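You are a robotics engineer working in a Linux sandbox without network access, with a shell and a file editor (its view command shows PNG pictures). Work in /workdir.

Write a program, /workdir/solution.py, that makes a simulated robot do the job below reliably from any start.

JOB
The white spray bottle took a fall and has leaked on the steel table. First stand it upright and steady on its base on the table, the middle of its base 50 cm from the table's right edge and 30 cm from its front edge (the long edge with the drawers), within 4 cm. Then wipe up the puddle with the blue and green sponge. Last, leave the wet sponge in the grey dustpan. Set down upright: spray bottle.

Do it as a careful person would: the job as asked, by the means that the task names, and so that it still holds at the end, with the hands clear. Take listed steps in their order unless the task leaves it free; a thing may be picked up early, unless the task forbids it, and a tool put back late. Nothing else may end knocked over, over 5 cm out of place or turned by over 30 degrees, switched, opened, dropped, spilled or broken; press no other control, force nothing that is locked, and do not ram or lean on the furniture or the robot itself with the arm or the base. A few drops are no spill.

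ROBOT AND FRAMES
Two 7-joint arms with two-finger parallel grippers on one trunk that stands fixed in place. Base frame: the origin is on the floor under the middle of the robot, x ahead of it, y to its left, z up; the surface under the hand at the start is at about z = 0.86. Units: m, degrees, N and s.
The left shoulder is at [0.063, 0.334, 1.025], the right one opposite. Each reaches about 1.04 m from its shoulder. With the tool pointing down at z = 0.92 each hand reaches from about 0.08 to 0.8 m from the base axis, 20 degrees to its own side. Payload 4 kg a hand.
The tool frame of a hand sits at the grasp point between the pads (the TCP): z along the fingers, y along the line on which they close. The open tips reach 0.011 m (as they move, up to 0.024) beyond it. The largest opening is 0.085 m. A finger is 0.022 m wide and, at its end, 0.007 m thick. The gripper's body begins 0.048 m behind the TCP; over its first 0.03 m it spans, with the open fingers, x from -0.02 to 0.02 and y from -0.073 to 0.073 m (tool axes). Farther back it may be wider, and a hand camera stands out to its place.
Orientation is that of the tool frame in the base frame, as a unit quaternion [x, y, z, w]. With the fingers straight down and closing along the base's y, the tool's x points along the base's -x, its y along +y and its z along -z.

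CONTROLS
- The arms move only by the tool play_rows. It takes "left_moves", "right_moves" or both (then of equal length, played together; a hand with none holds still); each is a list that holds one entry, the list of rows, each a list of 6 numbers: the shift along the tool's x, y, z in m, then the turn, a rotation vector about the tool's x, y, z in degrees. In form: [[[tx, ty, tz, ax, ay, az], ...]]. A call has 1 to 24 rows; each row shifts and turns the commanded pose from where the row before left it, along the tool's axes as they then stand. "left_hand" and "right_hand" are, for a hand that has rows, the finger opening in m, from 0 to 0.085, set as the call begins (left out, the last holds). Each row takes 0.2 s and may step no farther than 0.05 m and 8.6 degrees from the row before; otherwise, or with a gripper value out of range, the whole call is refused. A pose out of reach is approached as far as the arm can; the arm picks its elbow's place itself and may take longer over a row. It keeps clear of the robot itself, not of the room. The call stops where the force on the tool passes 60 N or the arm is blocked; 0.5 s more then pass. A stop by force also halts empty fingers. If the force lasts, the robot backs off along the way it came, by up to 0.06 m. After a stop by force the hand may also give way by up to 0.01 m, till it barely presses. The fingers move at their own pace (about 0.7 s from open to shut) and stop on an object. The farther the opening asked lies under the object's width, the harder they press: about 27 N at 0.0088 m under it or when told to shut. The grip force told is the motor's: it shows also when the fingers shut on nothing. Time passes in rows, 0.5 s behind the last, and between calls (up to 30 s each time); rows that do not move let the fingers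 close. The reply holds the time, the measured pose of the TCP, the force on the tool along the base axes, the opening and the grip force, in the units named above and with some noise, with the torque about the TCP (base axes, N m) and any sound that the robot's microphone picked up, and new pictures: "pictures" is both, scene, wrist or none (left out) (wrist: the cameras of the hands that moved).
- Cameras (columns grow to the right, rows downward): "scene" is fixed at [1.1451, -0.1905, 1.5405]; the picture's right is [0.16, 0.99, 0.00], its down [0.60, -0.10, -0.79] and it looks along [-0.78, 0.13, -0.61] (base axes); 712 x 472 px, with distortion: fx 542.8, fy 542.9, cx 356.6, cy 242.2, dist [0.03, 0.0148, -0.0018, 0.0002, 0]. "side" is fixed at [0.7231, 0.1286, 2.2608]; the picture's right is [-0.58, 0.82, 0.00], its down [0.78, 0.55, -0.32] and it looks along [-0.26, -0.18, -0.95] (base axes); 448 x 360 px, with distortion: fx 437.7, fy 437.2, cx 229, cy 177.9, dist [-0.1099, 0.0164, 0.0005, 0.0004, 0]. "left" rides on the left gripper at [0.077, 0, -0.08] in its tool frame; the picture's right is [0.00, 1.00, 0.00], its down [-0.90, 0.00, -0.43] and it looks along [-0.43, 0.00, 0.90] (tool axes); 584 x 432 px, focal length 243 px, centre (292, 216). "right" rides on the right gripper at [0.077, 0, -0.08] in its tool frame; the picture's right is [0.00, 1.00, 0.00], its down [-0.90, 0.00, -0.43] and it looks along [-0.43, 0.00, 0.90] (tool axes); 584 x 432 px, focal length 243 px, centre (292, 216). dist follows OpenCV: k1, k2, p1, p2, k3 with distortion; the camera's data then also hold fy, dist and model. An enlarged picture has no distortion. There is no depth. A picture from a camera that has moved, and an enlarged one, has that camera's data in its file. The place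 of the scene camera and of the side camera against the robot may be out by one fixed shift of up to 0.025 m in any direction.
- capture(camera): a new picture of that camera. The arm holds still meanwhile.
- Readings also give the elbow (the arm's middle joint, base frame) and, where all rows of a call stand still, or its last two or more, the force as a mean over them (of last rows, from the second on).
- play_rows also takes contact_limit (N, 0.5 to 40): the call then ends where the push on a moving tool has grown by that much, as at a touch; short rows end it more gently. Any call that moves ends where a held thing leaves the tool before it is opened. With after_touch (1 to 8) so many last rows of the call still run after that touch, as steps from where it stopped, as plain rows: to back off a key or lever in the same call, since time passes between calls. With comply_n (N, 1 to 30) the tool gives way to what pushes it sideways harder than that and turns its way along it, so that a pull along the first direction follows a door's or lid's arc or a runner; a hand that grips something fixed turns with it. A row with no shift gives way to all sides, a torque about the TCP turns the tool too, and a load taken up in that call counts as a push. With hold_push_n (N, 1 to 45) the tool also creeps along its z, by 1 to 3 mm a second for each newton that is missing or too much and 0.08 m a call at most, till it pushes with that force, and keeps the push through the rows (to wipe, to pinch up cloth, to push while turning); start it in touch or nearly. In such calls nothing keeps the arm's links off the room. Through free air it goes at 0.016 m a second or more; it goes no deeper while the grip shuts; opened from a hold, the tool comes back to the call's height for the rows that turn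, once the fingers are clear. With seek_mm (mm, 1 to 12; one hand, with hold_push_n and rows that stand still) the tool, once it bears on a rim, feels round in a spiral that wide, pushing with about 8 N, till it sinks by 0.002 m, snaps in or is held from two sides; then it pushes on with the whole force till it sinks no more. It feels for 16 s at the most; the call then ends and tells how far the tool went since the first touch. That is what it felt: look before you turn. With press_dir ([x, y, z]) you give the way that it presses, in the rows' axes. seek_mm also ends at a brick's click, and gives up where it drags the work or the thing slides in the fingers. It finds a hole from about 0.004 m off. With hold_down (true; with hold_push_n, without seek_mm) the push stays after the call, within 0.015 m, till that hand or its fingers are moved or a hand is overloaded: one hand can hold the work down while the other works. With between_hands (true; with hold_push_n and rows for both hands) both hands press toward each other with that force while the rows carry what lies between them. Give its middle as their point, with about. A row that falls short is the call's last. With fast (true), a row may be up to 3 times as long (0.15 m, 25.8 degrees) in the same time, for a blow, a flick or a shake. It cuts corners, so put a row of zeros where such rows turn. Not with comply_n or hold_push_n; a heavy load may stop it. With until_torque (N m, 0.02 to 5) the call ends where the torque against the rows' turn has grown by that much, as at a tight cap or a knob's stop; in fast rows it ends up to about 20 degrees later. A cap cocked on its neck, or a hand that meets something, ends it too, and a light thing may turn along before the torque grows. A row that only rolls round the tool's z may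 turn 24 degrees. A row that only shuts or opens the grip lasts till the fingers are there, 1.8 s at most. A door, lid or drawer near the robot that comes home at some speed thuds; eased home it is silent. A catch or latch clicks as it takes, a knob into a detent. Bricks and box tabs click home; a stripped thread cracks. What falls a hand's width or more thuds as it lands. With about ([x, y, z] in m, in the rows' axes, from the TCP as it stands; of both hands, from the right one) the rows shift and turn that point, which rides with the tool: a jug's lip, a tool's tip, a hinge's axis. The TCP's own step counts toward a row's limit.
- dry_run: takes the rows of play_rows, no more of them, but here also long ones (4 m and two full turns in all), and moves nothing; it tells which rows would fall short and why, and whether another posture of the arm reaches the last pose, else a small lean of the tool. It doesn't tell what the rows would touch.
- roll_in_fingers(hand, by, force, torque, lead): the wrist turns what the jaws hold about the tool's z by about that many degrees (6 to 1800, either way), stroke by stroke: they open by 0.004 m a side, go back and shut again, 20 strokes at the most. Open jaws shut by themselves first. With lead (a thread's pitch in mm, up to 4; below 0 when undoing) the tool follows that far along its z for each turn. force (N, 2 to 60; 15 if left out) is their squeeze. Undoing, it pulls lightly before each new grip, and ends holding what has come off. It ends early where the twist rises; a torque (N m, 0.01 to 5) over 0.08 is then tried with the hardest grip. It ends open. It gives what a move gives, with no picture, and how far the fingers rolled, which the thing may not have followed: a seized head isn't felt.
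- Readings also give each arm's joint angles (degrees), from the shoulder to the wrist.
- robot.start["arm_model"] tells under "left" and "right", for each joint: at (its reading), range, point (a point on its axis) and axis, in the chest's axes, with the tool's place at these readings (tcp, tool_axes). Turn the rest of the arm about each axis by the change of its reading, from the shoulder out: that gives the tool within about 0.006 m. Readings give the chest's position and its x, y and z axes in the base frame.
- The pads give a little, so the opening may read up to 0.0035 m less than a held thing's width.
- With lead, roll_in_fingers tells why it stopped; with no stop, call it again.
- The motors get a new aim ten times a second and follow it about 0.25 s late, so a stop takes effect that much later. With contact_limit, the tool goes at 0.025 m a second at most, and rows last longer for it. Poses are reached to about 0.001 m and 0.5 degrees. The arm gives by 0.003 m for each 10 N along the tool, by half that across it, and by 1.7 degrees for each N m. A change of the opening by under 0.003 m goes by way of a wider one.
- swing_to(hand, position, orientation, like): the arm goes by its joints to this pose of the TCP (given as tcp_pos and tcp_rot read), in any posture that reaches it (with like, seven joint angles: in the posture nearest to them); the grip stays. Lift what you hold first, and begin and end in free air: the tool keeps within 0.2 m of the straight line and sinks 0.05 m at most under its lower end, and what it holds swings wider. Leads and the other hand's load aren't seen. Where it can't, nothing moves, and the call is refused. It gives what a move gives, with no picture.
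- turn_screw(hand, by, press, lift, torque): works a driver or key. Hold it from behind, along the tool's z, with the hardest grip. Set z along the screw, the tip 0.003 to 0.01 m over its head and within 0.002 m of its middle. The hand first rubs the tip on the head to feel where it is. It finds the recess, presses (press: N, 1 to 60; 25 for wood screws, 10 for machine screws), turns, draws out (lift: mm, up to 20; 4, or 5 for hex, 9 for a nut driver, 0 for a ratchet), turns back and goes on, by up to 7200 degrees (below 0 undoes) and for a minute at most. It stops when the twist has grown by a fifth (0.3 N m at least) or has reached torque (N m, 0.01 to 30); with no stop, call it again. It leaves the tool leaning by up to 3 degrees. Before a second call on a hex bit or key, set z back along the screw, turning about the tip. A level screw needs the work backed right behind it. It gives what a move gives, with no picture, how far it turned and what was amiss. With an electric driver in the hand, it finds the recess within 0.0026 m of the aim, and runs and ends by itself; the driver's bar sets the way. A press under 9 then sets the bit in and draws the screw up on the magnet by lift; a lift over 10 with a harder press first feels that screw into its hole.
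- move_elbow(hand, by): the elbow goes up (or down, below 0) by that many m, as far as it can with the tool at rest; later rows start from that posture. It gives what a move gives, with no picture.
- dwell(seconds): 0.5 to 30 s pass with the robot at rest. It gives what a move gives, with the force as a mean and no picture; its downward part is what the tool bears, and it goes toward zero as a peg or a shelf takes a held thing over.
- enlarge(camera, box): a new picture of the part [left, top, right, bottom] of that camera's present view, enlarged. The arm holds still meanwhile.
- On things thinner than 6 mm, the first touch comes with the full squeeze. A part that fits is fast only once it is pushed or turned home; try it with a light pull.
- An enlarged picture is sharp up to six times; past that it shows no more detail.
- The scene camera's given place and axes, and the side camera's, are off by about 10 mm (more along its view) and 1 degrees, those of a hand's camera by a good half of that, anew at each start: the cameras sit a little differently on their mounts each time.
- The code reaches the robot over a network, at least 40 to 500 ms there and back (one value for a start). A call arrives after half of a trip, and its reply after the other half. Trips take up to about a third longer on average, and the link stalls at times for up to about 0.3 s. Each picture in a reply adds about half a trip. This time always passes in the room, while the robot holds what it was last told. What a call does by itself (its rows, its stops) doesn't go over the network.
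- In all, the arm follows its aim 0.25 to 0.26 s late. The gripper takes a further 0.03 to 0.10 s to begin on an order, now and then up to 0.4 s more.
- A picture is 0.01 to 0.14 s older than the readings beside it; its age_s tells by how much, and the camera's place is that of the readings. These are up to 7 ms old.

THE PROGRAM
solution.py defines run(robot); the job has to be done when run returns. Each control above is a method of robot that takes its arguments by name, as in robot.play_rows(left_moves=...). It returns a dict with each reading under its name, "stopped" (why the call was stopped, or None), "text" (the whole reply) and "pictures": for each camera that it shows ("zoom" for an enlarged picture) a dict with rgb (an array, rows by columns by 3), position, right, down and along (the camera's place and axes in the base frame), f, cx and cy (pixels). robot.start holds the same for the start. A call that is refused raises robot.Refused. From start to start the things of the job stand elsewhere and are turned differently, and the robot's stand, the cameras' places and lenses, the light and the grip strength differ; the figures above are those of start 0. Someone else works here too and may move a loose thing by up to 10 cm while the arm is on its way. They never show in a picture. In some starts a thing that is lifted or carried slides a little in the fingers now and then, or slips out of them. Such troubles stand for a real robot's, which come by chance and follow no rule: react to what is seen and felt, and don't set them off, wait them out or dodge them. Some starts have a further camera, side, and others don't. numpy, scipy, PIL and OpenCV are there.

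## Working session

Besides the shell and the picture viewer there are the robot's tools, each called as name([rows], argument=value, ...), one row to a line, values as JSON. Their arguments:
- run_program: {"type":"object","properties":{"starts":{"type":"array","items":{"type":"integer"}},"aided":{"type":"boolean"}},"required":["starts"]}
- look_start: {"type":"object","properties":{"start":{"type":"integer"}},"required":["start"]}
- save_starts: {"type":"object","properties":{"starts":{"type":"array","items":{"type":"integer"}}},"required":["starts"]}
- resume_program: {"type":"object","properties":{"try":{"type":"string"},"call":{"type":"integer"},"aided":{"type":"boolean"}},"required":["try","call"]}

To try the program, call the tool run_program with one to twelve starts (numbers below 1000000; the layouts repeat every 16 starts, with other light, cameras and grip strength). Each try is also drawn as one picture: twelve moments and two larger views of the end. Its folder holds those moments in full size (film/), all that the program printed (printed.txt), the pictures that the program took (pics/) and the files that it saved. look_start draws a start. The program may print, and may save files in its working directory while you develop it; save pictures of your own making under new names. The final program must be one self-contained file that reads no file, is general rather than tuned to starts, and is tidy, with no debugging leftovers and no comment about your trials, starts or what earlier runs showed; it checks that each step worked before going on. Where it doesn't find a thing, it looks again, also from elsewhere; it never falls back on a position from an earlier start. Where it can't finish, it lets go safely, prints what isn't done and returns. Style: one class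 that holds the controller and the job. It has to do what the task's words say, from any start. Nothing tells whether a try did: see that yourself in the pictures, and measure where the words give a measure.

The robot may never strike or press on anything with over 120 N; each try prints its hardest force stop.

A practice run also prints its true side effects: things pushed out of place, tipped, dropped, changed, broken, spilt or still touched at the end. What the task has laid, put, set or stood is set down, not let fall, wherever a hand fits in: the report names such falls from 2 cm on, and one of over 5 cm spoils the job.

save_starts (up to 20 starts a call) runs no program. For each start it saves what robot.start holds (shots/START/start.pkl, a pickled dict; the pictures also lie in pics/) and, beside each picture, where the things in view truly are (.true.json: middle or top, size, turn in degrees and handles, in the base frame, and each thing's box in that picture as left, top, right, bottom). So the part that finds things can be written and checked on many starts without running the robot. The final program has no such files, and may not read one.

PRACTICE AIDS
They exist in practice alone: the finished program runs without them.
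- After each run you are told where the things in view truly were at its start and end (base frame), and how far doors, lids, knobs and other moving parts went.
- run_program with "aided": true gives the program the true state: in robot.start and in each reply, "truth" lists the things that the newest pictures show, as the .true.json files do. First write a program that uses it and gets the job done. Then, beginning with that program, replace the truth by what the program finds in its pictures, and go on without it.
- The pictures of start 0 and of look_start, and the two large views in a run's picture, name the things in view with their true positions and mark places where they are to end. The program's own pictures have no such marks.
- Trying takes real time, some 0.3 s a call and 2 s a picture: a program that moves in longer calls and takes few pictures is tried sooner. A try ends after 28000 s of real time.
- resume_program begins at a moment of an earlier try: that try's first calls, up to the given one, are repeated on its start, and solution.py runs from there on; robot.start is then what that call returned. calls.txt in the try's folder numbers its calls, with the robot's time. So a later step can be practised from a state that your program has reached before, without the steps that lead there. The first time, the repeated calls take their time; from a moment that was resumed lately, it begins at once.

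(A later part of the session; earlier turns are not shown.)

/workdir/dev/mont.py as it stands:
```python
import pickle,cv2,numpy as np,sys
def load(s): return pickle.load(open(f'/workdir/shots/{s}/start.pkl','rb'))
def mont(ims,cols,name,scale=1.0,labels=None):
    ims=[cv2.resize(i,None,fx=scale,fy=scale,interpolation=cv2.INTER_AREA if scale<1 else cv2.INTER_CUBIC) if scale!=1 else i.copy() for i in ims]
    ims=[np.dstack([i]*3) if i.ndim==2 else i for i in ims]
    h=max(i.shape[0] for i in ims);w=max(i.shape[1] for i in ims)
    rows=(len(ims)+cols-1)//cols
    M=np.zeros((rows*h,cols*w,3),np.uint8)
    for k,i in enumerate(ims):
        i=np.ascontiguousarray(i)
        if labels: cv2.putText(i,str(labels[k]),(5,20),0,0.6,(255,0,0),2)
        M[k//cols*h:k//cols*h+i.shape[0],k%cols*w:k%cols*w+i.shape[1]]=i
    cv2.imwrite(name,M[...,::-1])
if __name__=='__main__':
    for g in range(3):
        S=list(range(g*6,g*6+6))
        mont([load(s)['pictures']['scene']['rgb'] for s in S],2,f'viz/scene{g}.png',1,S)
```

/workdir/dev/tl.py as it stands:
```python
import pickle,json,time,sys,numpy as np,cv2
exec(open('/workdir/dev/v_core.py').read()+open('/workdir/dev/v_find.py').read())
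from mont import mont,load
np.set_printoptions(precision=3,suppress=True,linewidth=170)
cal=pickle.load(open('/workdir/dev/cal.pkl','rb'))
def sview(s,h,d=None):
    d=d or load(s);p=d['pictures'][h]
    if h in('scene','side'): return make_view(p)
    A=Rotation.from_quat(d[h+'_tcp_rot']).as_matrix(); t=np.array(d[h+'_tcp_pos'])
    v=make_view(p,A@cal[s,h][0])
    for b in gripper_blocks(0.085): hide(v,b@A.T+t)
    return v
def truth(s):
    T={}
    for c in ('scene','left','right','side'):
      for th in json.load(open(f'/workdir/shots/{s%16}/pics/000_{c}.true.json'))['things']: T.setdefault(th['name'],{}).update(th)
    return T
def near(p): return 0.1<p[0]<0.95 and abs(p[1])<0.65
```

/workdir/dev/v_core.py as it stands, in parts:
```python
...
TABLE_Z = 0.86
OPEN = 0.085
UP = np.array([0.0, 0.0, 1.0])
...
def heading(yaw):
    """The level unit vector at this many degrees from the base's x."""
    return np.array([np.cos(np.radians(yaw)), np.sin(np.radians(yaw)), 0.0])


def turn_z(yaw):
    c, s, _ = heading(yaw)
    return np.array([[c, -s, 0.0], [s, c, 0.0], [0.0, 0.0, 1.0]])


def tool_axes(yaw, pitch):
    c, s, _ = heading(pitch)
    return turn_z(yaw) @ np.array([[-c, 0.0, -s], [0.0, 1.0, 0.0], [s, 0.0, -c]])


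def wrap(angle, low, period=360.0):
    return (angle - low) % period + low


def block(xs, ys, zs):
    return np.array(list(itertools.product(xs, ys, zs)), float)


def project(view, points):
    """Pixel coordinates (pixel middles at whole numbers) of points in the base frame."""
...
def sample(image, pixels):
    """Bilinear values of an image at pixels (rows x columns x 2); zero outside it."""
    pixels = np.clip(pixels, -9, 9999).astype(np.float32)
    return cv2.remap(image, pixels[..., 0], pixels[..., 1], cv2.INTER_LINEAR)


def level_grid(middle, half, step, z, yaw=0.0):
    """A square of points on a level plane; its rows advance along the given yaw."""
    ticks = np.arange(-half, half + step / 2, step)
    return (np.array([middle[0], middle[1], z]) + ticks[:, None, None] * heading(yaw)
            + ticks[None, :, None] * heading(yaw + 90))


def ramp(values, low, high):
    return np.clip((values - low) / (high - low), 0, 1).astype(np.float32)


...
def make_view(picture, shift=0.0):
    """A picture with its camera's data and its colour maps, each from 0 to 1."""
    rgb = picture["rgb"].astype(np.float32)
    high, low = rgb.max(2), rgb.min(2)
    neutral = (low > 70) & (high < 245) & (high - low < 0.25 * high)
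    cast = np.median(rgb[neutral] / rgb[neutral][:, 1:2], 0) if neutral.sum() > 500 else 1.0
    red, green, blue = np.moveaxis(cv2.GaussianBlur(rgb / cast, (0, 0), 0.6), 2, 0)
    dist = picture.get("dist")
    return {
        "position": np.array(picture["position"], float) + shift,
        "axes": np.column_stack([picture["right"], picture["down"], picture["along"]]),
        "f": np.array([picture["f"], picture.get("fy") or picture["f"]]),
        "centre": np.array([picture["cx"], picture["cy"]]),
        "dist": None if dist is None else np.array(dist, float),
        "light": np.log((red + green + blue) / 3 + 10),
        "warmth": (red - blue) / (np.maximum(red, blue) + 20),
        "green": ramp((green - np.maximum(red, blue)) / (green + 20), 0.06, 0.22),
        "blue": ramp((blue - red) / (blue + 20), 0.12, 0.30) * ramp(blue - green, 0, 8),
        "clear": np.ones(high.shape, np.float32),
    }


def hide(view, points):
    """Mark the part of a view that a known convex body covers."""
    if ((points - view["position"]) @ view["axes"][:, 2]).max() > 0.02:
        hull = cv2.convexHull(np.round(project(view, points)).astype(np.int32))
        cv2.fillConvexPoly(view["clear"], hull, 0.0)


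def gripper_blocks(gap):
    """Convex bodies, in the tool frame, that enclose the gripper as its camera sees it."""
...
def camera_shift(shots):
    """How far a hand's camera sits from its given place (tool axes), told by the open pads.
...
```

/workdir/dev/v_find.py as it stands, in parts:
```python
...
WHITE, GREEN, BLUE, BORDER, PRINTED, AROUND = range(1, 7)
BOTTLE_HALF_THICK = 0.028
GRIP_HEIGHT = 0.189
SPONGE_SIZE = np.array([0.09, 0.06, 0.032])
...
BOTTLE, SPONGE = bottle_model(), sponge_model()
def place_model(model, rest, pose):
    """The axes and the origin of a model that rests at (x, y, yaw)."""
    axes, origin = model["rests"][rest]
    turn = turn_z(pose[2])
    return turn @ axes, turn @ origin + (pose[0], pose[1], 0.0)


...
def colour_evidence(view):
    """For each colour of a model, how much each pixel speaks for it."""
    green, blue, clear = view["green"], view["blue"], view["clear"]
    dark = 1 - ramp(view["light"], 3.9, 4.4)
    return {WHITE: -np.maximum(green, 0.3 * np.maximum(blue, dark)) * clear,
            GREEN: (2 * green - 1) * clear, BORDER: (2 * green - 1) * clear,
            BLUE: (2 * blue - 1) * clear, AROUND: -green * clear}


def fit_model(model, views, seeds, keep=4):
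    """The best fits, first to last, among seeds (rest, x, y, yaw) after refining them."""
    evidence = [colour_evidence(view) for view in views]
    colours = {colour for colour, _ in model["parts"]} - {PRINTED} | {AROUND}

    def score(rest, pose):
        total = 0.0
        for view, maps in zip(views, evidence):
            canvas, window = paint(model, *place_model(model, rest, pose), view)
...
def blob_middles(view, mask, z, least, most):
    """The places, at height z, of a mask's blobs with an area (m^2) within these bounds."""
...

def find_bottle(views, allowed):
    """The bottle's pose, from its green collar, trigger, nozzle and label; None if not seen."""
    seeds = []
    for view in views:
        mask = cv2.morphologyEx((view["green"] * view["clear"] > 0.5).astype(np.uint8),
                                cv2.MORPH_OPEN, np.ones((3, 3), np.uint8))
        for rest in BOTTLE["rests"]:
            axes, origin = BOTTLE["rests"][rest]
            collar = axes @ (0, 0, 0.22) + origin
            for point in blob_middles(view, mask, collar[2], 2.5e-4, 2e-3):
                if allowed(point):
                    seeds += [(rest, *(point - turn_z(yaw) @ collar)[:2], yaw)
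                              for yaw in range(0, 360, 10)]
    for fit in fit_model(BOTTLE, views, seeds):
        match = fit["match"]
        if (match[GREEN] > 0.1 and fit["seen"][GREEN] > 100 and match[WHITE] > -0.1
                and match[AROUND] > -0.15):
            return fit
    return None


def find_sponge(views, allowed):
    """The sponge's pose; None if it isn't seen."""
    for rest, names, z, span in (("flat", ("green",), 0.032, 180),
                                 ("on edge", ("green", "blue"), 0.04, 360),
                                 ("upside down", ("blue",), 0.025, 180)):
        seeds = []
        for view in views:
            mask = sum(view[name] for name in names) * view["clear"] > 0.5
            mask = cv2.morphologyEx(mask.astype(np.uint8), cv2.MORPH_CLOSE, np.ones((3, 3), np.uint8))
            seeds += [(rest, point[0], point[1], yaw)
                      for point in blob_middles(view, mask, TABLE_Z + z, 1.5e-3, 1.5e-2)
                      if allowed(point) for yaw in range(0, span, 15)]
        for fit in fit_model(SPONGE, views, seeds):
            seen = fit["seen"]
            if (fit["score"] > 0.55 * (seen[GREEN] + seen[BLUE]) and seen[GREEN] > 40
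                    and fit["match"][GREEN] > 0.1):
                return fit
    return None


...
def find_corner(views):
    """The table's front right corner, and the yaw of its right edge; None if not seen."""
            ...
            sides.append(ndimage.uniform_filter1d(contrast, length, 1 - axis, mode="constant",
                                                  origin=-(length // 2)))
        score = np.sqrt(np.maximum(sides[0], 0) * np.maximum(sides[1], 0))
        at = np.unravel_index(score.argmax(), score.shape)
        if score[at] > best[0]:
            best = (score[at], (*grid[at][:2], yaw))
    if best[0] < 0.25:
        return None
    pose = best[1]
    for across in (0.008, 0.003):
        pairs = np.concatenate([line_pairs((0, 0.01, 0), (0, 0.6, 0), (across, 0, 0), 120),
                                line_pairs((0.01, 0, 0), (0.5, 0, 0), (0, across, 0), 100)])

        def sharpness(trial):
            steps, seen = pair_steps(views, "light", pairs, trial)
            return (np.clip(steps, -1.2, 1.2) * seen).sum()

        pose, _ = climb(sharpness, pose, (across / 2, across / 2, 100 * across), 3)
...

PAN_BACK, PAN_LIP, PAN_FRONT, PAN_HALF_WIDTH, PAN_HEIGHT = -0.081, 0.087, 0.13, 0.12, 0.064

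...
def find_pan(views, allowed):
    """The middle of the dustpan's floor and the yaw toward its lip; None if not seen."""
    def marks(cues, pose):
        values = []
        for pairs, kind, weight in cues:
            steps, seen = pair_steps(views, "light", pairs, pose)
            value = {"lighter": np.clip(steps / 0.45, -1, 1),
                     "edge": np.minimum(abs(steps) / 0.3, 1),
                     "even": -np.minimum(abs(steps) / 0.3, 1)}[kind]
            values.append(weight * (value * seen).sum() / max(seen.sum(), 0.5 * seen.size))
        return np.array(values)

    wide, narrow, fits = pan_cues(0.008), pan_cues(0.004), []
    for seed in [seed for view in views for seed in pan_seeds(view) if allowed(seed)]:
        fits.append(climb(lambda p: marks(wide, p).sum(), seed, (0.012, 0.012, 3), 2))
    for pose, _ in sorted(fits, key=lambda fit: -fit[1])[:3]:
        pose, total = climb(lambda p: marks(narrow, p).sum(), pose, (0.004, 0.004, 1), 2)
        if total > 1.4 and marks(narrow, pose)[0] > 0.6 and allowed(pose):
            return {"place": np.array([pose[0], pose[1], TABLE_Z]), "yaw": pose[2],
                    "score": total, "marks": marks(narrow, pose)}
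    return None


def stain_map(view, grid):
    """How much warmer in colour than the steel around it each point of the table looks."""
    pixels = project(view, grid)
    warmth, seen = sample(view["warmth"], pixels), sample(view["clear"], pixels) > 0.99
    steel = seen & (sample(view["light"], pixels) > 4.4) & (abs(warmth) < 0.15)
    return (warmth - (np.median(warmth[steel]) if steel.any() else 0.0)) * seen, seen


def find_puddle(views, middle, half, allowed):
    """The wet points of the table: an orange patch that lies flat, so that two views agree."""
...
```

View /workdir/viz/a.png

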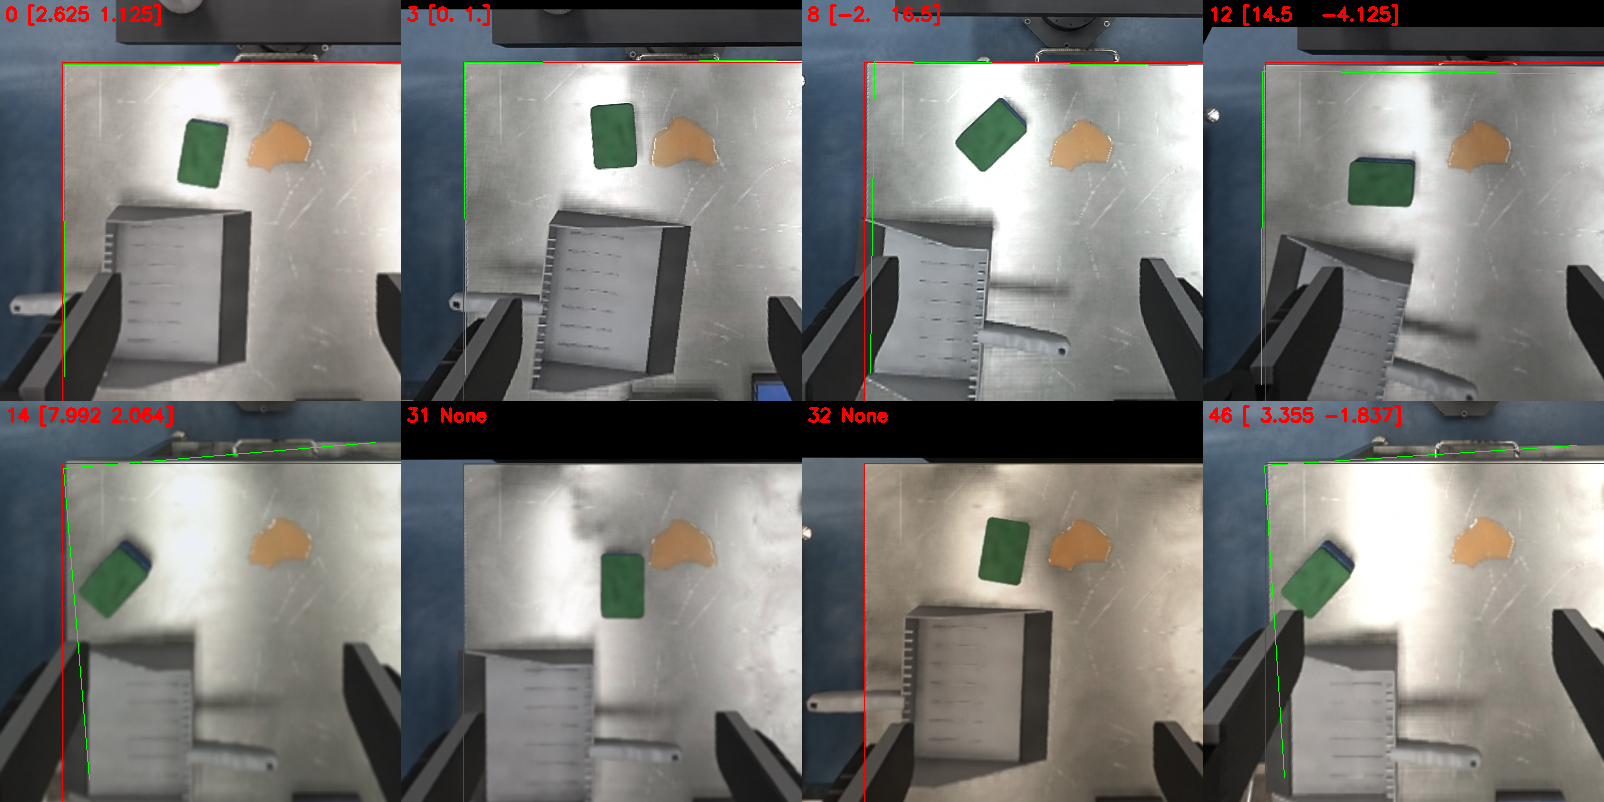

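```bash
cd /workdir/dev; python3 - <<'E'
s=open('v_core.py').read()
s=s.replace('''        "green": ramp((green - np.maximum(red, blue)) / (green + 20), 0.06, 0.22),
''','''        "green": ramp(greenness, 0.06, 0.22),
        "greenish": ramp(greenness, 0.02, 0.10),
''').replace('''    dist = picture.get("dist")
''','''    greenness = (green - np.maximum(red, blue)) / (green + 20)
    dist = picture.get("dist")
''')
open('v_core.py','w').write(s)
s=open('v_find.py').read()
s=s.replace('BORDER: (2 * green - 1) * clear,','BORDER: (2 * view["greenish"] - 1) * clear,')
a=s.index('def find_bottle'); b=s.index('def find_sponge')
s=s[:a]+'''def looks_like_bottle(fit):
    match, seen = fit["match"], fit["seen"]
    label_agrees = match[BORDER] > -0.6 or (seen[BORDER] < 0.1 * seen[GREEN] and seen[GREEN] > 2000)
    return (match[GREEN] > 0.1 and seen[GREEN] > 100 and label_agrees
            and match[WHITE] > -0.1 and match[AROUND] > -0.15)


def find_bottle(views, allowed):
    """The bottle's pose, from its green collar, trigger, nozzle and label; None if not seen."""
    for rest, (axes, origin) in BOTTLE["rests"].items():
        collar, seeds = axes @ (0, 0, 0.22) + origin, []
        for view in views:
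            mask = cv2.morphologyEx((view["green"] * view["clear"] > 0.5).astype(np.uint8),
                                    cv2.MORPH_OPEN, np.ones((3, 3), np.uint8))
            seeds += [(rest, *(point - turn_z(yaw) @ collar)[:2], yaw)
                      for point in blob_middles(view, mask, collar[2], 2.5e-4, 2e-3)
                      if allowed(point) for yaw in range(0, 360, 10)]
        fits += filter(looks_like_bottle, fit_model(BOTTLE, views, seeds))
    return max(fits, key=lambda fit: fit["score"], default=None)


'''.replace('''    for rest, (axes, origin) in BOTTLE''','''    fits = []
    for rest, (axes, origin) in BOTTLE''')+s[b:]
s=s.replace('def fit_model(model, views, seeds, keep=4)','def fit_model(model, views, seeds, keep=2)')
a=s.index('    pose = best[1]\n    for across'); b=s.index('PAN_BACK, PAN_LIP')
s=s[:a]+'''    corner, offsets, along = np.array([*best[1][:2], TABLE_Z]), np.arange(-30, 31) / 1000, []
    for yaw in best[1][2] + np.arange(-4, 4.1, 0.25):
        place, total = corner.copy(), 0.0
        for inward, edge in ((heading(yaw), heading(yaw + 90)), (heading(yaw + 90), heading(yaw))):
            strip = (corner + offsets[:, None, None] * inward
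                     + np.linspace(0.02, 0.55, 120)[None, :, None] * edge)
            contrast = 0.0
            for view in views:
                pixels = project(view, strip)
                light, seen = sample(view["light"], pixels), sample(view["clear"], pixels) > 0.99
                steps = np.clip(light[4:] - light[:-4], -1.5, 1.5)
                contrast = contrast + (steps * seen[4:] * seen[:-4]).sum(1)
            place += offsets[2 + contrast.argmax()] * inward
            total += contrast.max()
        along.append({"place": place, "yaw": yaw, "score": total})
    return max(along, key=lambda fit: fit["score"])


'''.replace(', along = np',', fits = np').replace('along.append','fits.append').replace('max(along,','max(fits,').replace('/ 1000, []','/ 1000, []').replace('offsets, along','offsets, fits')+s[b:]
open('v_find.py','w').write(s)
E
(python3 t_all.py b 0 60 left;python3 t_all.py b 0 60 scene | head -5) > o1.txt 2>&1 &
(python3 t_all.py c 0 60 right) > o2.txt 2>&1; wait; cat o1.txt o2.txt
python3 - <<'E'
from tl import *
import glob
ims=[]
for t in ('p0','p1','p2'):
    p=pickle.load(open(glob.glob(f'/workdir/runs/004*/{t}.pkl')[0],'rb'))['pictures']['right']
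    v=make_view(p); g=level_grid((0.344,-0.153),0.1,0.002,TABLE_Z); st,seen=stain_map(v,g)
    st=ndimage.gaussian_filter(st,2)
    print(t,np.percentile(st[15:65,25:75],[1,25,50,75,95,100]))
E
```

```text
b ['left'] 60
 mean [-0.575 -0.934  0.479  0.585 -0.002  0.379 -0.005  1.     0.228]
 std  [2.257 2.335 0.985 0.088 0.002 0.17  0.002 0.    0.029]
 min  [-4.265 -7.758 -0.75   0.4   -0.007 -0.115 -0.012  1.     0.183]
 max  [ 5.376  2.893  3.375  0.843 -0.     0.696 -0.001  1.     0.312]
38 NONE b ['scene'] 59
 mean [ 1.807 11.646  2.004  0.576 -0.007  0.599 -0.009  0.983  0.219]
 std  [78.506 21.533 10.735  0.148  0.007  0.242  0.007  0.129  0.03 ]
 min  [-41.361 -30.873  -1.5     0.225  -0.05   -0.069  -0.035   0.      0.15 ]
 max  [587.08   84.305  83.25    0.859  -0.      0.917  -0.      1.      0.277]
31 NONE 32 NONE c ['right'] 58
 mean [ -2.733   2.403  -0.078 126.778   0.158]
 std  [ 7.733  3.06   0.279 16.226  0.012]
 min  [-24.995  -4.     -0.5    97.73    0.134]
 max  [  7.     11.      0.5   162.577   0.186]
[[  3.    -24.004   0.917   0.25  162.577   0.158]
 [ 12.    -12.995  -3.921  -0.25  147.212   0.174]
 [ 15.     -9.987   1.956   0.25  157.995   0.145]
 [ 16.    -11.008   4.14   -0.5   144.339   0.181]
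 [ 19.    -22.      4.904   0.25  143.063   0.164]
 [ 25.      0.004  11.     -0.25  107.303   0.151]
 [ 28.    -18.982  -2.834  -0.5   141.295   0.186]
 [ 35.    -18.995   8.917   0.25  155.353   0.15 ]]
p0 [-0.058  0.004  0.134  0.336  0.431  0.456]
p1 [-0.066 -0.011  0.008  0.031  0.061  0.065]
p2 [-0.066 -0.011  0.001  0.013  0.022  0.025]
```

```bash
cd /workdir/dev; python3 - <<'E'
s=open('v_find.py').read()
s=s.replace('''                light, seen = sample(view["light"], pixels), sample(view["clear"], pixels) > 0.99
                steps = np.clip(light[4:] - light[:-4], -1.5, 1.5)
                contrast = contrast + (steps * seen[4:] * seen[:-4]).sum(1)''','''                steel, seen = sample(view["steel"], pixels), sample(view["clear"], pixels) > 0.99
                contrast = contrast + ((steel[4:] - steel[:-4]) * seen[4:] * seen[:-4]).sum(1)''')
open('v_find.py','w').write(s)
E
python3 t_all.py c 0 60 right
cat > v_job.py <<'E'


# ---------------------------------------------------------------- the controller and the job

HANDS = ("left", "right")
CAMERA_PLACE = np.array([0.077, 0.0, -0.08])
CAMERA_TILT = 25.5
GOAL_FROM_FRONT, GOAL_FROM_RIGHT = 0.30, 0.50
NECK_GAP = 0.046
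CARRY_PITCH = 68.0
TRAVEL_Z = TABLE_Z + 0.13
OVER_BOTTLE_Z = TABLE_Z + 0.33
WIPE_PUSH = 5.0
ATTEMPTS = 6


def pose_at(point, z, yaw, pitch=0.0):
    return np.array([point[0], point[1], z, yaw, pitch], float)


def level_distance(a, b):
    return float(np.hypot(a[0] - b[0], a[1] - b[1]))


class Job:
    """Drives the two arms through the job. A RuntimeError means that it can't go on."""

    def __init__(self, robot):
        self.robot = robot
        self.readings = dict(robot.start)
        chest = np.array(robot.start["chest position"])
        self.shoulder = {hand: chest + robot.start["arm_model"][hand]["point"][1] for hand in HANDS}
        self.yaw = dict.fromkeys(HANDS, 0.0)
        self.shift = {hand: np.zeros(3) for hand in HANDS}
        self.corner = self.goal = self.puddle = self.bottle = self.sponge = self.pan = None
        self.held = dict.fromkeys(HANDS)
        self.to_do = ["stand the spray bottle on its spot", "wipe up the puddle",
                      "leave the sponge in the dustpan"]

    # ------------------------------------------------------------ moving

    def frame(self, hand):
        return (np.array(self.readings[hand + "_tcp_pos"]),
                Rotation.from_quat(self.readings[hand + "_tcp_rot"]).as_matrix())

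    def pose(self, hand):
        """The measured pose, its yaw counted on from where the wrist was last."""
        position, axes = self.frame(hand)
        yaw = wrap(np.degrees(np.arctan2(-axes[0, 1], axes[1, 1])), self.yaw[hand] - 180)
        return pose_at(position, position[2], yaw, np.degrees(np.arctan2(axes[2, 0], -axes[2, 2])))

    def gap(self, hand):
        return self.readings[hand + "_finger_gap"]

    def play(self, hand, rows, gap=None, **options):
        """Plays rows; True if nothing stopped them."""
        if gap is not None:
            options[hand + "_hand"] = gap
        reply = self.robot.play_rows(**{hand + "_moves": [rows]}, **options)
        self.readings.update(reply)
        self.yaw[hand] = self.pose(hand)[3]
        return not reply["stopped"]

    def move(self, hand, *poses, speed=0.2, spin=36.0, eased=True, **options):
        """Moves through poses at up to speed (m/s) and spin (degrees/s); True if not stopped."""
        path = np.array([self.pose(hand), *poses])
        legs = np.diff(path, axis=0)
        cost = np.maximum(np.linalg.norm(legs[:, :3], axis=1) / speed,
                          np.linalg.norm(legs[:, 3:], axis=1) / spin) / 0.2 + 1e-6
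        marks = np.concatenate([[0.0], np.cumsum(cost)])
        needed = marks[-1] * (1.5 if eased else 1.0) + 1
        calls = int(np.ceil(needed / 24))
        share = np.linspace(0, 1, int(np.ceil(needed / calls)) + 1)[1:]
        if eased:
            share = share * share * (3 - 2 * share)
        for call in range(calls):
            position, axes = self.frame(hand)
            rows = []
            for mark in (call + share) * marks[-1] / calls:
                *place, yaw, pitch = (np.interp(mark, marks, column) for column in path.T)
                shift = axes.T @ (place - position)
                shift *= min(1.0, 0.049 / max(np.linalg.norm(shift), 1e-9))
                turn = Rotation.from_matrix(axes.T @ tool_axes(yaw, pitch)).as_rotvec(degrees=True)
                turn *= min(1.0, 8.5 / max(np.linalg.norm(turn), 1e-9))
                rows.append([*shift.tolist(), *turn.tolist()])
                position = position + axes @ shift
                axes = axes @ Rotation.from_rotvec(turn, degrees=True).as_matrix()
            if not self.play(hand, rows, **options):
                return False
        return True

    def is_at(self, hand, pose, within=0.006):
        error = self.pose(hand) - pose
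        return np.linalg.norm(error[:3]) < within and np.linalg.norm(error[3:]) < 4

    def set_gap(self, hand, gap):
        return self.play(hand, [[0.0] * 6] * 3, gap=gap)

    def touch_down(self, hand, pose, force):
        """Moves gently toward a pose; True if the hand met something on the way."""
        return not self.move(hand, pose, speed=0.02, eased=False, contact_limit=force)

    def wrist_yaw(self, hand, point, yaw):
        """The same direction as yaw, counted so that the last joint can turn to it there."""
        reach = point[:2] - self.shoulder[hand][:2]
        return wrap(yaw, np.degrees(np.arctan2(reach[1], reach[0])) - 22)

    def travel(self, hand, pose, **options):
        """Goes to a pose above the clutter, and over the bottle where that stands in the way."""
        start = self.pose(hand)
        height = TRAVEL_Z
        if self.bottle is not None and self.bottle["rest"] == "standing":
            way = np.linspace(start, pose, 30)
            near = np.linalg.norm(way[:, :2] - self.bottle["place"][:2], axis=1) < 0.16
            if (near & (way[:, 2] < OVER_BOTTLE_Z)).any():
                height = OVER_BOTTLE_Z
        via = [pose_at(end, height, *end[3:]) for end in (start, pose) if end[2] < height - 0.005]
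        return self.move(hand, *via, pose, **options)

    def park(self, hand):
        side = np.sign(self.shoulder[hand][1])
        self.travel(hand, pose_at((0.36, 0.32 * side), TABLE_Z + 0.32, 10.0), gap=OPEN)

    def let_go(self, hand, gap):
        """Opens the fingers and draws them back, level if they point sideways, else upward."""
        self.set_gap(hand, gap)
        self.held[hand] = None
        pose = self.pose(hand)
        back = heading(pose[3]) if pose[4] > 45 else -self.frame(hand)[1][:, 2]
        pose[:3] += 0.12 * back
        self.move(hand, pose, speed=0.08)

    # ------------------------------------------------------------ looking

    def look(self, camera):
        """A new view, with what the camera's own gripper covers marked as hidden."""
        picture = self.robot.capture(camera=camera)["pictures"][camera]
        if camera not in HANDS:
            return make_view(picture)
        position, axes = self.frame(camera)
        view = make_view(picture, axes @ self.shift[camera])
        bodies = gripper_blocks(self.gap(camera))
        if self.held[camera] == "sponge":
            bodies.append(block((-0.052, 0.052), (-0.036, 0.036), (-0.005, 0.042)))
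        for body in bodies:
            hide(view, body @ axes.T + position)
        return view

    def look_past_bottle(self, camera):
        view = self.look(camera)
        if self.bottle is not None and camera in HANDS:
            axes, origin = place_model(BOTTLE, self.bottle["rest"],
                                       (*self.bottle["place"][:2], self.bottle["yaw"]))
            hide(view, block((-0.06, 0.065), (-0.035, 0.035), (0, 0.275)) @ axes.T + origin)
        return view

    def on_table(self, point):
        """Whether a point lies over the part of the table that the arms work on."""
        if self.corner is None:
            return 0.1 < point[0] < 0.95 and abs(point[1]) < 0.65
        offset = np.array([point[0], point[1], TABLE_Z]) - self.corner["place"]
        deep, along, _ = offset @ turn_z(self.corner["yaw"])
        return -0.12 < deep < 0.7 and -0.06 < along < 1.15

    def go_to_see(self, hand, point, yaw=10.0, pitch=0.0, height=0.36):
        """Brings the hand's camera to this height, with the point clear of the fingers."""
        lead = height * np.tan(np.radians(CAMERA_TILT - pitch - 8))
        camera = np.array([point[0], point[1], TABLE_Z + height]) - lead * heading(yaw)
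        place = camera - tool_axes(yaw, pitch) @ CAMERA_PLACE
        place[0] = np.clip(place[0], 0.27, 0.66)
        self.travel(hand, pose_at(place, place[2], yaw, pitch))

    def search(self, hand, finder, name, hint=None):
        """Finds a thing with a hand's camera: from where it is, near the hint, then all over."""
        look = self.look if finder is find_bottle else self.look_past_bottle

        def places():
            if hint is not None:
                yield hint
            rough = finder([self.look("scene")], self.on_table)
            if rough is not None:
                yield rough["place"]
            side = np.sign(self.shoulder[hand][1])
            for x, y in itertools.product((0.4, 0.62), (0.3, 0.1, -0.1)):
                yield np.array([x, side * y])

        for point in places():
            for yaw, pitch, height in ((10, -10, 0.36), (50, -25, 0.42)):
                self.go_to_see(hand, point, yaw, pitch, height)
                fit = finder([look(hand)], self.on_table)
                if fit is not None:
                    return fit
        raise RuntimeError(f"the {name} is nowhere to be seen")

    def survey(self):
        """Checks both hand cameras against their fingers; finds the bottle's spot and the puddle."""
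        for hand, y in (("right", -0.25), ("left", 0.16)):
            shots = []
            for pose in (None, pose_at((0.42, y), TABLE_Z + 0.29, 5, 10),
                         pose_at((0.40, y), TABLE_Z + 0.27, 20, -5)):
                if pose is not None:
                    self.move(hand, pose, gap=OPEN)
                if self.gap(hand) > OPEN - 0.002:
                    shots.append((self.look(hand), *self.frame(hand)))
                if hand == "right" and pose is None:
                    self.move("left", pose_at((0.38, 0.16), TABLE_Z + 0.31, 0))
            self.shift[hand], contrast = camera_shift(shots)
            if contrast < 0.15:
                raise RuntimeError(f"the {hand} camera doesn't show its fingers")
        for x, y, pitch in ((0.42, -0.25, 10), (0.47, -0.33, 8), (0.36, -0.2, 15)):
            self.move("right", pose_at((x, y), TABLE_Z + 0.29, 5, pitch))
            views = [self.look("right")]
            self.corner = find_corner(views)
            if self.corner and self.on_table(views[0]["position"] - (0.13, 0.08, 0)):
                break
        if self.corner is None:
            raise RuntimeError("the table's edges can't be made out")
        self.goal = (self.corner["place"]
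                     + turn_z(self.corner["yaw"]) @ (GOAL_FROM_FRONT, GOAL_FROM_RIGHT, 0))
        self.puddle = find_puddle(views + [self.look("left")], (0.55, 0), 0.55, self.on_table)
        self.park("right")

    # ------------------------------------------------------------ the bottle

    def stand_bottle(self):
        self.bottle = find_bottle([self.look("left")], self.on_table)
        for _ in range(ATTEMPTS):
            if self.bottle is None:
                self.bottle = self.search("left", find_bottle, "spray bottle")
            hand = "left" if self.bottle["place"][1] > -0.1 else "right"
            if self.bottle["rest"] == "standing":
                if self.face_bottle(hand):
                    if level_distance(self.bottle["place"], self.goal) < 0.018:
                        self.leave_bottle(hand)
                        return
                    if self.grip_standing_bottle(hand):
                        self.set_bottle_down(hand)
            elif self.grip_lying_bottle(hand) and self.raise_bottle(hand):
                self.set_bottle_down(hand)
            if self.held[hand]:
                self.let_go(hand, NECK_GAP)
                self.bottle = find_bottle([self.look(hand)], self.on_table)
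        raise RuntimeError("the spray bottle won't stand on its spot")

    def holds_neck(self, hand):
        return 0.02 < self.gap(hand) < 0.04

    def bottle_has_stayed(self, hand):
        """Whether the bottle, seen from close by, is still where the hand was aimed."""
        seed = (self.bottle["rest"], *self.bottle["place"][:2], self.bottle["yaw"])
        fit = fit_model(BOTTLE, [self.look(hand)], [seed])[0]
        return fit["match"][GREEN] > 0.2 and level_distance(fit["place"], seed[1:]) < 0.007

    def grip_lying_bottle(self, hand):
        for _ in range(4):
            neck = self.bottle["place"]
            yaw = self.wrist_yaw(hand, neck, self.bottle["yaw"])
            self.travel(hand, pose_at(neck, TRAVEL_Z, yaw), gap=OPEN)
            self.bottle = find_bottle([self.look(hand)], self.on_table)
            if self.bottle is None or self.bottle["rest"] == "standing":
                return False
            turned = wrap(self.bottle["yaw"] - yaw, -180)
            if level_distance(self.bottle["place"], neck) < 0.012 and abs(turned) < 6:
                break
        else:
            return False
        grip = pose_at(self.bottle["place"], TABLE_Z + BOTTLE_HALF_THICK, yaw + turned)
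        self.move(hand, grip + (0, 0, 0.055, 0, 0), speed=0.1, gap=NECK_GAP)
        self.held[hand] = "bottle"
        if not (self.bottle_has_stayed(hand) and not self.touch_down(hand, grip, 6)
                and self.is_at(hand, grip) and self.bottle_has_stayed(hand)):
            return False
        return self.set_gap(hand, 0.0) and self.holds_neck(hand)

    def carry_yaw(self, hand):
        return 105.0 if hand == "left" else 255.0

    def raise_bottle(self, hand):
        """Rears the bottle up on the edge of its base, which bears half of its weight.

        The neck swivels between the pads. Lifting it straight up first draws the base clear of
        what lies behind it; the neck then circles the base till the hand comes from its own side.
        """
        start = self.pose(hand)

        def neck_from_edge(rise, yaw):
            c, s, _ = heading(rise)
            return ((BOTTLE_HALF_THICK * s - GRIP_HEIGHT * c) * heading(yaw)
                    + (GRIP_HEIGHT * s + BOTTLE_HALF_THICK * c) * UP)

        def pitch_at(rise):
            return np.interp(rise, (0, 15, 45, 90), (0, 0, 18, CARRY_PITCH))

        lift = [pose_at(start, TABLE_Z + neck_from_edge(rise, 0)[2], start[3], pitch_at(rise))
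                for rise in (15, 30, 45)]
        if not (self.move(hand, *lift, speed=0.06) and self.holds_neck(hand)):
            return False
        edge = lift[-1][:3] - neck_from_edge(45, start[3])
        middle = edge + 0.02 * heading(start[3])
        arc = []
        for share in np.linspace(0, 1, 13)[1:]:
            yaw = start[3] + (self.carry_yaw(hand) - start[3]) * min(1.0, 1.3 * share)
            rise = 45 + 45 * share ** 1.5
            neck = middle - 0.02 * heading(yaw) + neck_from_edge(rise, yaw) + 0.002 * share * UP
            arc.append(pose_at(neck, neck[2], yaw, pitch_at(rise)))
        return self.move(hand, *arc, speed=0.07, spin=25) and self.holds_neck(hand)

    def set_bottle_down(self, hand):
        """Carries the hanging bottle low over the table to its spot and stands it there."""
        start = self.pose(hand)
        low = TABLE_Z + GRIP_HEIGHT + 0.018
        over = pose_at(self.goal, low, *start[3:])
        if not (self.move(hand, pose_at(start, low, *start[3:]), speed=0.04)
                and self.move(hand, over, speed=0.08) and self.holds_neck(hand)):
            return
        if self.touch_down(hand, over - (0, 0, 0.04, 0, 0), 5) and self.holds_neck(hand):
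            self.move(hand, self.pose(hand) - (0, 0, 0.0005, 0, 0))

    def facing_pose(self, hand):
        """The grip on the standing bottle's neck, from the flat side that suits this arm."""
        usual = self.carry_yaw(hand) + (15 if hand == "left" else -15)
        yaw = np.clip(wrap(self.bottle["yaw"], usual - 90, 180), usual - 45, usual + 45)
        return pose_at(self.bottle["place"], TABLE_Z + GRIP_HEIGHT, yaw, CARRY_PITCH)

    def face_bottle(self, hand):
        """Measures the standing bottle from the side; True if it is there, before the fingers."""
        for _ in range(3):
            pose = self.facing_pose(hand)
            pose[:3] += 0.17 * heading(pose[3])
            if self.is_at(hand, pose, 0.09) or self.pose(hand)[4] > 45:
                self.move(hand, pose, speed=0.12, gap=OPEN)
            else:
                self.travel(hand, pose, gap=OPEN)
            last, self.bottle = self.bottle, find_bottle([self.look(hand)], self.on_table)
            if self.bottle is None or self.bottle["rest"] != "standing":
                return False
            if level_distance(self.bottle["place"], last["place"]) < 0.015:
                return True
        return False

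    def grip_standing_bottle(self, hand):
        grip = self.facing_pose(hand)
        self.move(hand, grip + (*0.06 * heading(grip[3]), 0, 0), speed=0.1, gap=NECK_GAP)
        self.held[hand] = "bottle"
        if not (self.bottle_has_stayed(hand) and not self.touch_down(hand, grip, 2.5)
                and self.is_at(hand, grip) and self.bottle_has_stayed(hand)):
            return False
        return self.set_gap(hand, 0.0) and self.holds_neck(hand)

    def leave_bottle(self, hand):
        pose = self.pose(hand)
        away = self.bottle["place"] + 0.24 * heading(pose[3])
        self.move(hand, pose_at(away, TABLE_Z + 0.3, pose[3], 35))
        self.park(hand)

    # ------------------------------------------------------------ the sponge

    def holds_sponge(self):
        return self.held["right"] == "sponge" and self.readings["right_gripper_force"] > 2.5

    def sponge_grip(self):
        """The pose that takes the sponge across its narrow side, the camera away from the bottle."""
        place = self.sponge["place"]
        yaws = [self.wrist_yaw("right", place, self.sponge["yaw"] + flip) for flip in (0, 180)]

        def awkwardness(yaw):
            room = level_distance(place - 0.09 * heading(yaw), self.bottle["place"])
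            return abs(yaw - 60) + 1000 * (room < 0.12)

        top = SPONGE_SIZE[1 if self.sponge["rest"] == "on edge" else 2]
        return pose_at(place, TABLE_Z + top - 0.004, min(yaws, key=awkwardness))

    def take_sponge(self):
        """Ends with the sponge in the right hand, taking it up again if it has slipped out."""
        for _ in range(ATTEMPTS):
            if self.holds_sponge():
                return
            if self.held["right"]:
                self.let_go("right", OPEN)
            self.sponge = (find_sponge([self.look_past_bottle("right")], self.on_table)
                           or self.search("right", find_sponge, "sponge",
                                          self.sponge and self.sponge["place"]))
            self.grip_sponge()
        if not self.holds_sponge():
            raise RuntimeError("the sponge won't stay in the fingers")

    def grip_sponge(self):
        grip = self.sponge_grip()
        self.travel("right", pose_at(grip, TRAVEL_Z, grip[3]), gap=OPEN)
        for height in (0.05, 0.0):
            found = find_sponge([self.look_past_bottle("right")], self.on_table)
            if found is None:
                return
            self.sponge, turned = found, wrap(found["yaw"] - grip[3], -90, 180)
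            if level_distance(found["place"], grip) > 0.012 or abs(turned) > 8:
                return
            grip = pose_at(found["place"], grip[2], grip[3] + turned)
            if height:
                self.move("right", grip + (0, 0, height, 0, 0), speed=0.1)
        if not self.touch_down("right", grip, 4) and self.is_at("right", grip):
            width = SPONGE_SIZE[2 if self.sponge["rest"] == "on edge" else 1]
            self.set_gap("right", 0.6 * width)
            self.held["right"] = "sponge"
        self.move("right", self.pose("right") + (0, 0, 0.03, 0, 0), speed=0.08)

    # ------------------------------------------------------------ the puddle

    def find_puddle_again(self):
        for x, y in itertools.product((0.38, 0.58), (-0.15, 0.05, -0.33, 0.25)):
            hand, views = "right" if y < 0 else "left", []
            for pitch in (5, -25):
                self.go_to_see(hand, (x, y), pitch=pitch, height=0.41)
                views.append(self.look_past_bottle(hand))
            self.park(hand)
            self.puddle = find_puddle(views, (x, y), 0.3, self.on_table)
            if self.puddle is not None:
                return
        raise RuntimeError("the puddle is nowhere to be seen")

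    def wipe_puddle(self):
        if self.puddle is None:
            self.find_puddle_again()
        wet = self.puddle
        for _ in range(ATTEMPTS):
            self.take_sponge()
            if self.wipe(wet):
                wet = self.wet_points()
                if len(wet) < 25:
                    return
        raise RuntimeError("the table stays wet")

    def wipe(self, wet):
        """Draws the sponge to and fro over the wet points, twice; True if it got through."""
        yaw = self.corner["yaw"] + 12
        local = wet @ turn_z(yaw)
        low, high = local.min(0), local.max(0)
        inset = min(0.02, (high[0] - low[0]) / 2)
        lanes = np.linspace(low[0] + inset, high[0] - inset,
                            int(np.ceil((high[0] - low[0] - 2 * inset) / 0.03)) + 1)
        ends = [low[1] - 0.025, high[1] + 0.025]
        path = []
        for lane in (*lanes, *lanes[::-1]):
            path += [turn_z(yaw) @ (lane, end, 0) for end in ends]
            ends.reverse()
        over = pose_at(path[0], TABLE_Z + 0.06, yaw)
        start = self.pose("right")
        if not (self.travel("right", over) if start[2] > TRAVEL_Z else
                self.move("right", pose_at(start, TABLE_Z + 0.115, start[3]),
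                          pose_at(over, TABLE_Z + 0.115, yaw), over)):
            return False
        if not (self.touch_down("right", pose_at(over, TABLE_Z + 0.02, yaw), 3)
                and self.holds_sponge()):
            return False
        for point in path[1:]:
            if not (self.move("right", pose_at(point, self.pose("right")[2], yaw), speed=0.05,
                              eased=False, hold_push_n=WIPE_PUSH) and self.holds_sponge()):
                break
        else:
            point = None
        self.move("right", self.pose("right") + (0, 0, 0.03, 0, 0), speed=0.08)
        return point is None

    def wet_points(self):
        """The points of the table, where the puddle was, that still show its colour."""
        middle = self.puddle.mean(0)
        grid = level_grid(middle, 0.13, 0.002, TABLE_Z)
        stains = []
        for yaw, lead in ((12, 0.01), (60, 0.02)):
            self.travel("right", pose_at(middle + (0.06 + lead) * heading(yaw), TABLE_Z + 0.15, yaw))
            stain, seen = stain_map(self.look_past_bottle("right"), grid)
            stains.append(np.where(seen, ndimage.gaussian_filter(stain, 1.5), np.inf))
        stain = np.min(stains, 0)
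        near = np.linalg.norm(grid - middle, axis=2) < np.ptp(self.puddle, axis=0).max() / 2 + 0.05
        return grid[near & np.isfinite(stain) & (stain > 0.05)]

    # ------------------------------------------------------------ the dustpan

    def in_pan(self, point, margin):
        deep, across, _ = (point - self.pan["place"]) @ turn_z(self.pan["yaw"])
        return PAN_BACK + margin < deep < PAN_LIP - margin and abs(across) < PAN_HALF_WIDTH - margin

    def stow_sponge(self):
        for _ in range(ATTEMPTS):
            self.take_sponge()
            self.pan = self.search("right", find_pan, "dustpan", self.pan and self.pan["place"])
            if self.lay_sponge_in_pan() and self.sponge_is_in_pan():
                return
        raise RuntimeError("the sponge won't stay in the dustpan")

    def lay_sponge_in_pan(self):
        place = self.pan["place"]
        yaw = wrap(self.pan["yaw"] + 90, -25, 180)
        over = pose_at(place, TRAVEL_Z, self.wrist_yaw("right", place, yaw))
        if not (self.travel("right", over) and self.holds_sponge()):
            return False
        found = find_pan([self.look_past_bottle("right")], self.on_table)
        if found is None or level_distance(found["place"], place) > 0.025:
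            return False
        self.move("right", pose_at(over, TABLE_Z + 0.11, over[3]), speed=0.1)
        touched = self.touch_down("right", pose_at(over, TABLE_Z + 0.02, over[3]), 2)
        if not (touched and self.holds_sponge()):
            return False
        top = SPONGE_SIZE[1 if self.sponge["rest"] == "on edge" else 2]
        if self.pose("right")[2] > TABLE_Z + top + 0.025:
            self.move("right", over, speed=0.08)
            return False
        self.let_go("right", 0.075)
        return True

    def sponge_is_in_pan(self):
        self.pan = self.search("right", find_pan, "dustpan", self.pan["place"])
        self.sponge = find_sponge([self.look_past_bottle("right")], self.on_table)
        return self.sponge is not None and self.in_pan(self.sponge["place"], 0.035)

    # ------------------------------------------------------------ the whole job

    def run(self):
        try:
            self.survey()
            for step in (self.stand_bottle, self.wipe_puddle, self.stow_sponge):
                step()
                self.to_do.pop(0)
        except (RuntimeError, self.robot.Refused) as trouble:
            print(f"Stopped because {trouble}. Not done: {'; '.join(self.to_do)}.")
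        for hand in HANDS:
            self.park(hand)


def run(robot):
    Job(robot).run()
E
cat > v_dev.py <<'E'


import pickle, time, traceback, functools
np.set_printoptions(precision=3, suppress=True, linewidth=200)
LOG = open("log.txt", "w")
def say(*a):
    print(*a, file=LOG, flush=True)
def short(v):
    if isinstance(v, dict) and "place" in v:
        m = v.get("match")
        return f"<{v.get('rest','')} {v['place'][:2]} {v['yaw']:.1f} sc {v['score']:.2f} {({k: round(float(x),2) for k,x in m.items()} if m else v.get('marks',''))}>"
    if isinstance(v, np.ndarray) and v.size > 8:
        return f"pts{len(v)} {v.mean(0)} {np.ptp(v,axis=0)}"
    return str(v)[:150]
class Spy:
    def __init__(s, robot):
        s.r, s.start, s.Refused, s.shots, s.truth, s.job = robot, robot.start, robot.Refused, [], {}, None
    def note(s, r):
        for th in r.get("truth") or []:
            s.truth.setdefault(th["name"], {}).update(th)
    def play_rows(s, **k):
        r = s.r.play_rows(**k); h = "left" if "left_moves" in k else "right"
        p = Rotation.from_quat(r[h+"_tcp_rot"]).as_matrix()
        extra = [l for l in r["text"].split("\n") if not l.startswith(("left","right","chest","clock","stopped"))]
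        say(f"    {r['clock']:.1f} {h[0]} n{len(k[h+'_moves'][0])} {np.array(r[h+'_tcp_pos'])} y{np.degrees(np.arctan2(-p[0,1],p[1,1])):.0f} p{np.degrees(np.arctan2(p[2,0],-p[2,2])):.0f} F{r[h+'_wrist_force']} T{r[h+'_wrist_torque']} g{r[h+'_finger_gap']:.3f}/{r[h+'_gripper_force']} j{[int(x) for x in r[h+'_joint angles']]}",
            ("STOP " + r["stopped"][:130]) if r["stopped"] else "", " | ".join(extra)[:200])
        return r
    def dwell(s, **k):
        return s.r.dwell(**k)
    def capture(s, camera):
        r = s.r.capture(camera=camera); s.note(r)
        p = dict(r["pictures"][camera]); p["rgb"] = cv2.imencode(".png", p["rgb"])[1]
        j = s.job
        s.shots.append(dict(camera=camera, picture=p, readings={k: v for k, v in j.readings.items() if k.startswith(("left","right","clock"))}, shift=dict(j.shift), held=dict(j.held), bottle=j.bottle, truth=r.get("truth"), stack=[f.name for f in traceback.extract_stack()[-6:-1]]))
        t = {th["name"]: th for th in r.get("truth") or []}
        say(f"    shot {len(s.shots)-1} {camera}", *[f"{n}:{t[n].get('top', t[n].get('centre'))} y{t[n].get('yaw')} t{t[n].get('tilt')}" for n in ("spray bottle", "sponge", "dustpan") if n in t])
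        return r
def traced(f):
    @functools.wraps(f)
    def g(*a, **k):
        method = a and isinstance(a[0], Job)
        if method: say(">", f.__name__)
        t = time.process_time(); r = f(*a, **k)
        if not method or r is not None: say("  =", f.__name__, short(r), "" if method else f"{time.process_time()-t:.2f}s")
        return r
    return g
for _n in ("find_bottle", "find_sponge", "find_pan", "find_corner", "find_puddle", "camera_shift"):
    globals()[_n] = traced(globals()[_n])
for _n, _f in list(vars(Job).items()):
    if callable(_f) and _n not in "__init__ frame pose gap play move is_at set_gap touch_down wrist_yaw travel look look_past_bottle on_table holds_neck holds_sponge carry_yaw facing_pose sponge_grip in_pan go_to_see run clear_of bottle_box".split():
        setattr(Job, _n, traced(_f))
def run(robot):
    spy = Spy(robot); job = spy.job = Job(spy)
    try:
        job.run()
        print("goal", job.goal, "bottle", short(job.bottle)[:50], "todo", job.to_do)
    finally:
        pickle.dump(spy.shots, open("shots.pkl", "wb"))
E
cat > ../build.sh <<'E'
cd /workdir
if [ "$1" = final ]; then cat dev/v_core.py dev/v_find.py dev/v_job.py > solution.py; else cat dev/v_core.py dev/v_find.py dev/v_job.py dev/v_dev.py $2 > solution.py; fi
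python3 -m py_compile solution.py && wc -l solution.py
E
sh ../build.sh
```

```text
31 NONE 32 NONE c ['right'] 58
 mean [ -2.561   1.882  -0.03  155.841   0.149]
 std  [ 6.857  3.047  0.29  23.476  0.01 ]
 min  [-34.072  -5.     -0.5    89.249   0.126]
 max  [  5.     11.009   0.75  203.264   0.171]
[[  9.    -18.861   2.792   0.25  111.207   0.15 ]
 [ 12.      2.     -4.987  -0.25  166.725   0.157]
 [ 25.     -1.996  11.009  -0.25  145.024   0.149]
 [ 30.    -34.072   4.43   -0.25   97.648   0.144]
 [ 41.    -20.023   5.85    0.    115.301   0.146]
 [ 43.      3.     -5.      0.    167.819   0.126]
 [ 46.    -28.055   2.545   0.25   89.249   0.159]
 [ 57.     -9.009   4.035  -0.5   122.727   0.141]]
1144 solution.py
```

run_program(starts=[0], aided=true)

```text
start 0: the program ran to its end; ended at 188 s after 96 calls; force stops 0; side effects: none; picture: runs/007_start0/film.png
truly, at the start (base frame, m): spray bottle middle [0.37, 0.132, 0.888], turned -75.0 degrees; buffer table top [0.6, 0.21, 0.86], turned -90.0 degrees; sponge middle [0.349, -0.273, 0.876]; dustpan top [0.563, -0.335, 0.865], turned 88.0 degrees; tape measure middle [0.581, 0.16, 0.893], turned 1.0 degrees; spray bottle trigger middle [0.273, 0.145, 0.888], turned to -0.0 degrees (shut 0.0, open 20.0)
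truly, at the end (base frame, m): spray bottle middle [0.508, -0.004, 0.995], turned 14.0 degrees; buffer table top [0.6, 0.21, 0.86], turned -90.0 degrees; sponge middle [0.571, -0.335, 0.88]; dustpan top [0.563, -0.335, 0.865], turned 88.0 degrees; spray bottle trigger middle [0.472, -0.013, 1.085], turned to -0.0 degrees (shut 0.0, open 20.0); dustpan middle [0.562, -0.373, 0.892], turned 88.0 degrees; tape measure middle [0.581, 0.16, 0.893], turned 1.0 degrees; small raisin bread box middle [0.59, 0.56, 0.915], turned -84.0 degrees
truly, parts that move: spray bottle trigger turns from 0 (shut) to 20 (open) degrees: -0 at the start, -0 to -0 on the way, -0 at the end; supply drawer slides from 0 (shut) to 360 (open) mm: 0 at the start, 0 to 0 on the way, 0 at the end; feed pusher slides from 0 (shut) to 1280 (open) mm: 0 at the start, 0 to 0 on the way, 0 at the end; kitchen scale tare button slides from 0 (shut) to 2 (open) mm: -0 at the start, -0 to -0 on the way, -0 at the end
goal [0.512 0.002 0.86 ] bottle <standing [ 0.512 -0.004] 101.9 sc 2400.27 {1: -0. todo []
```

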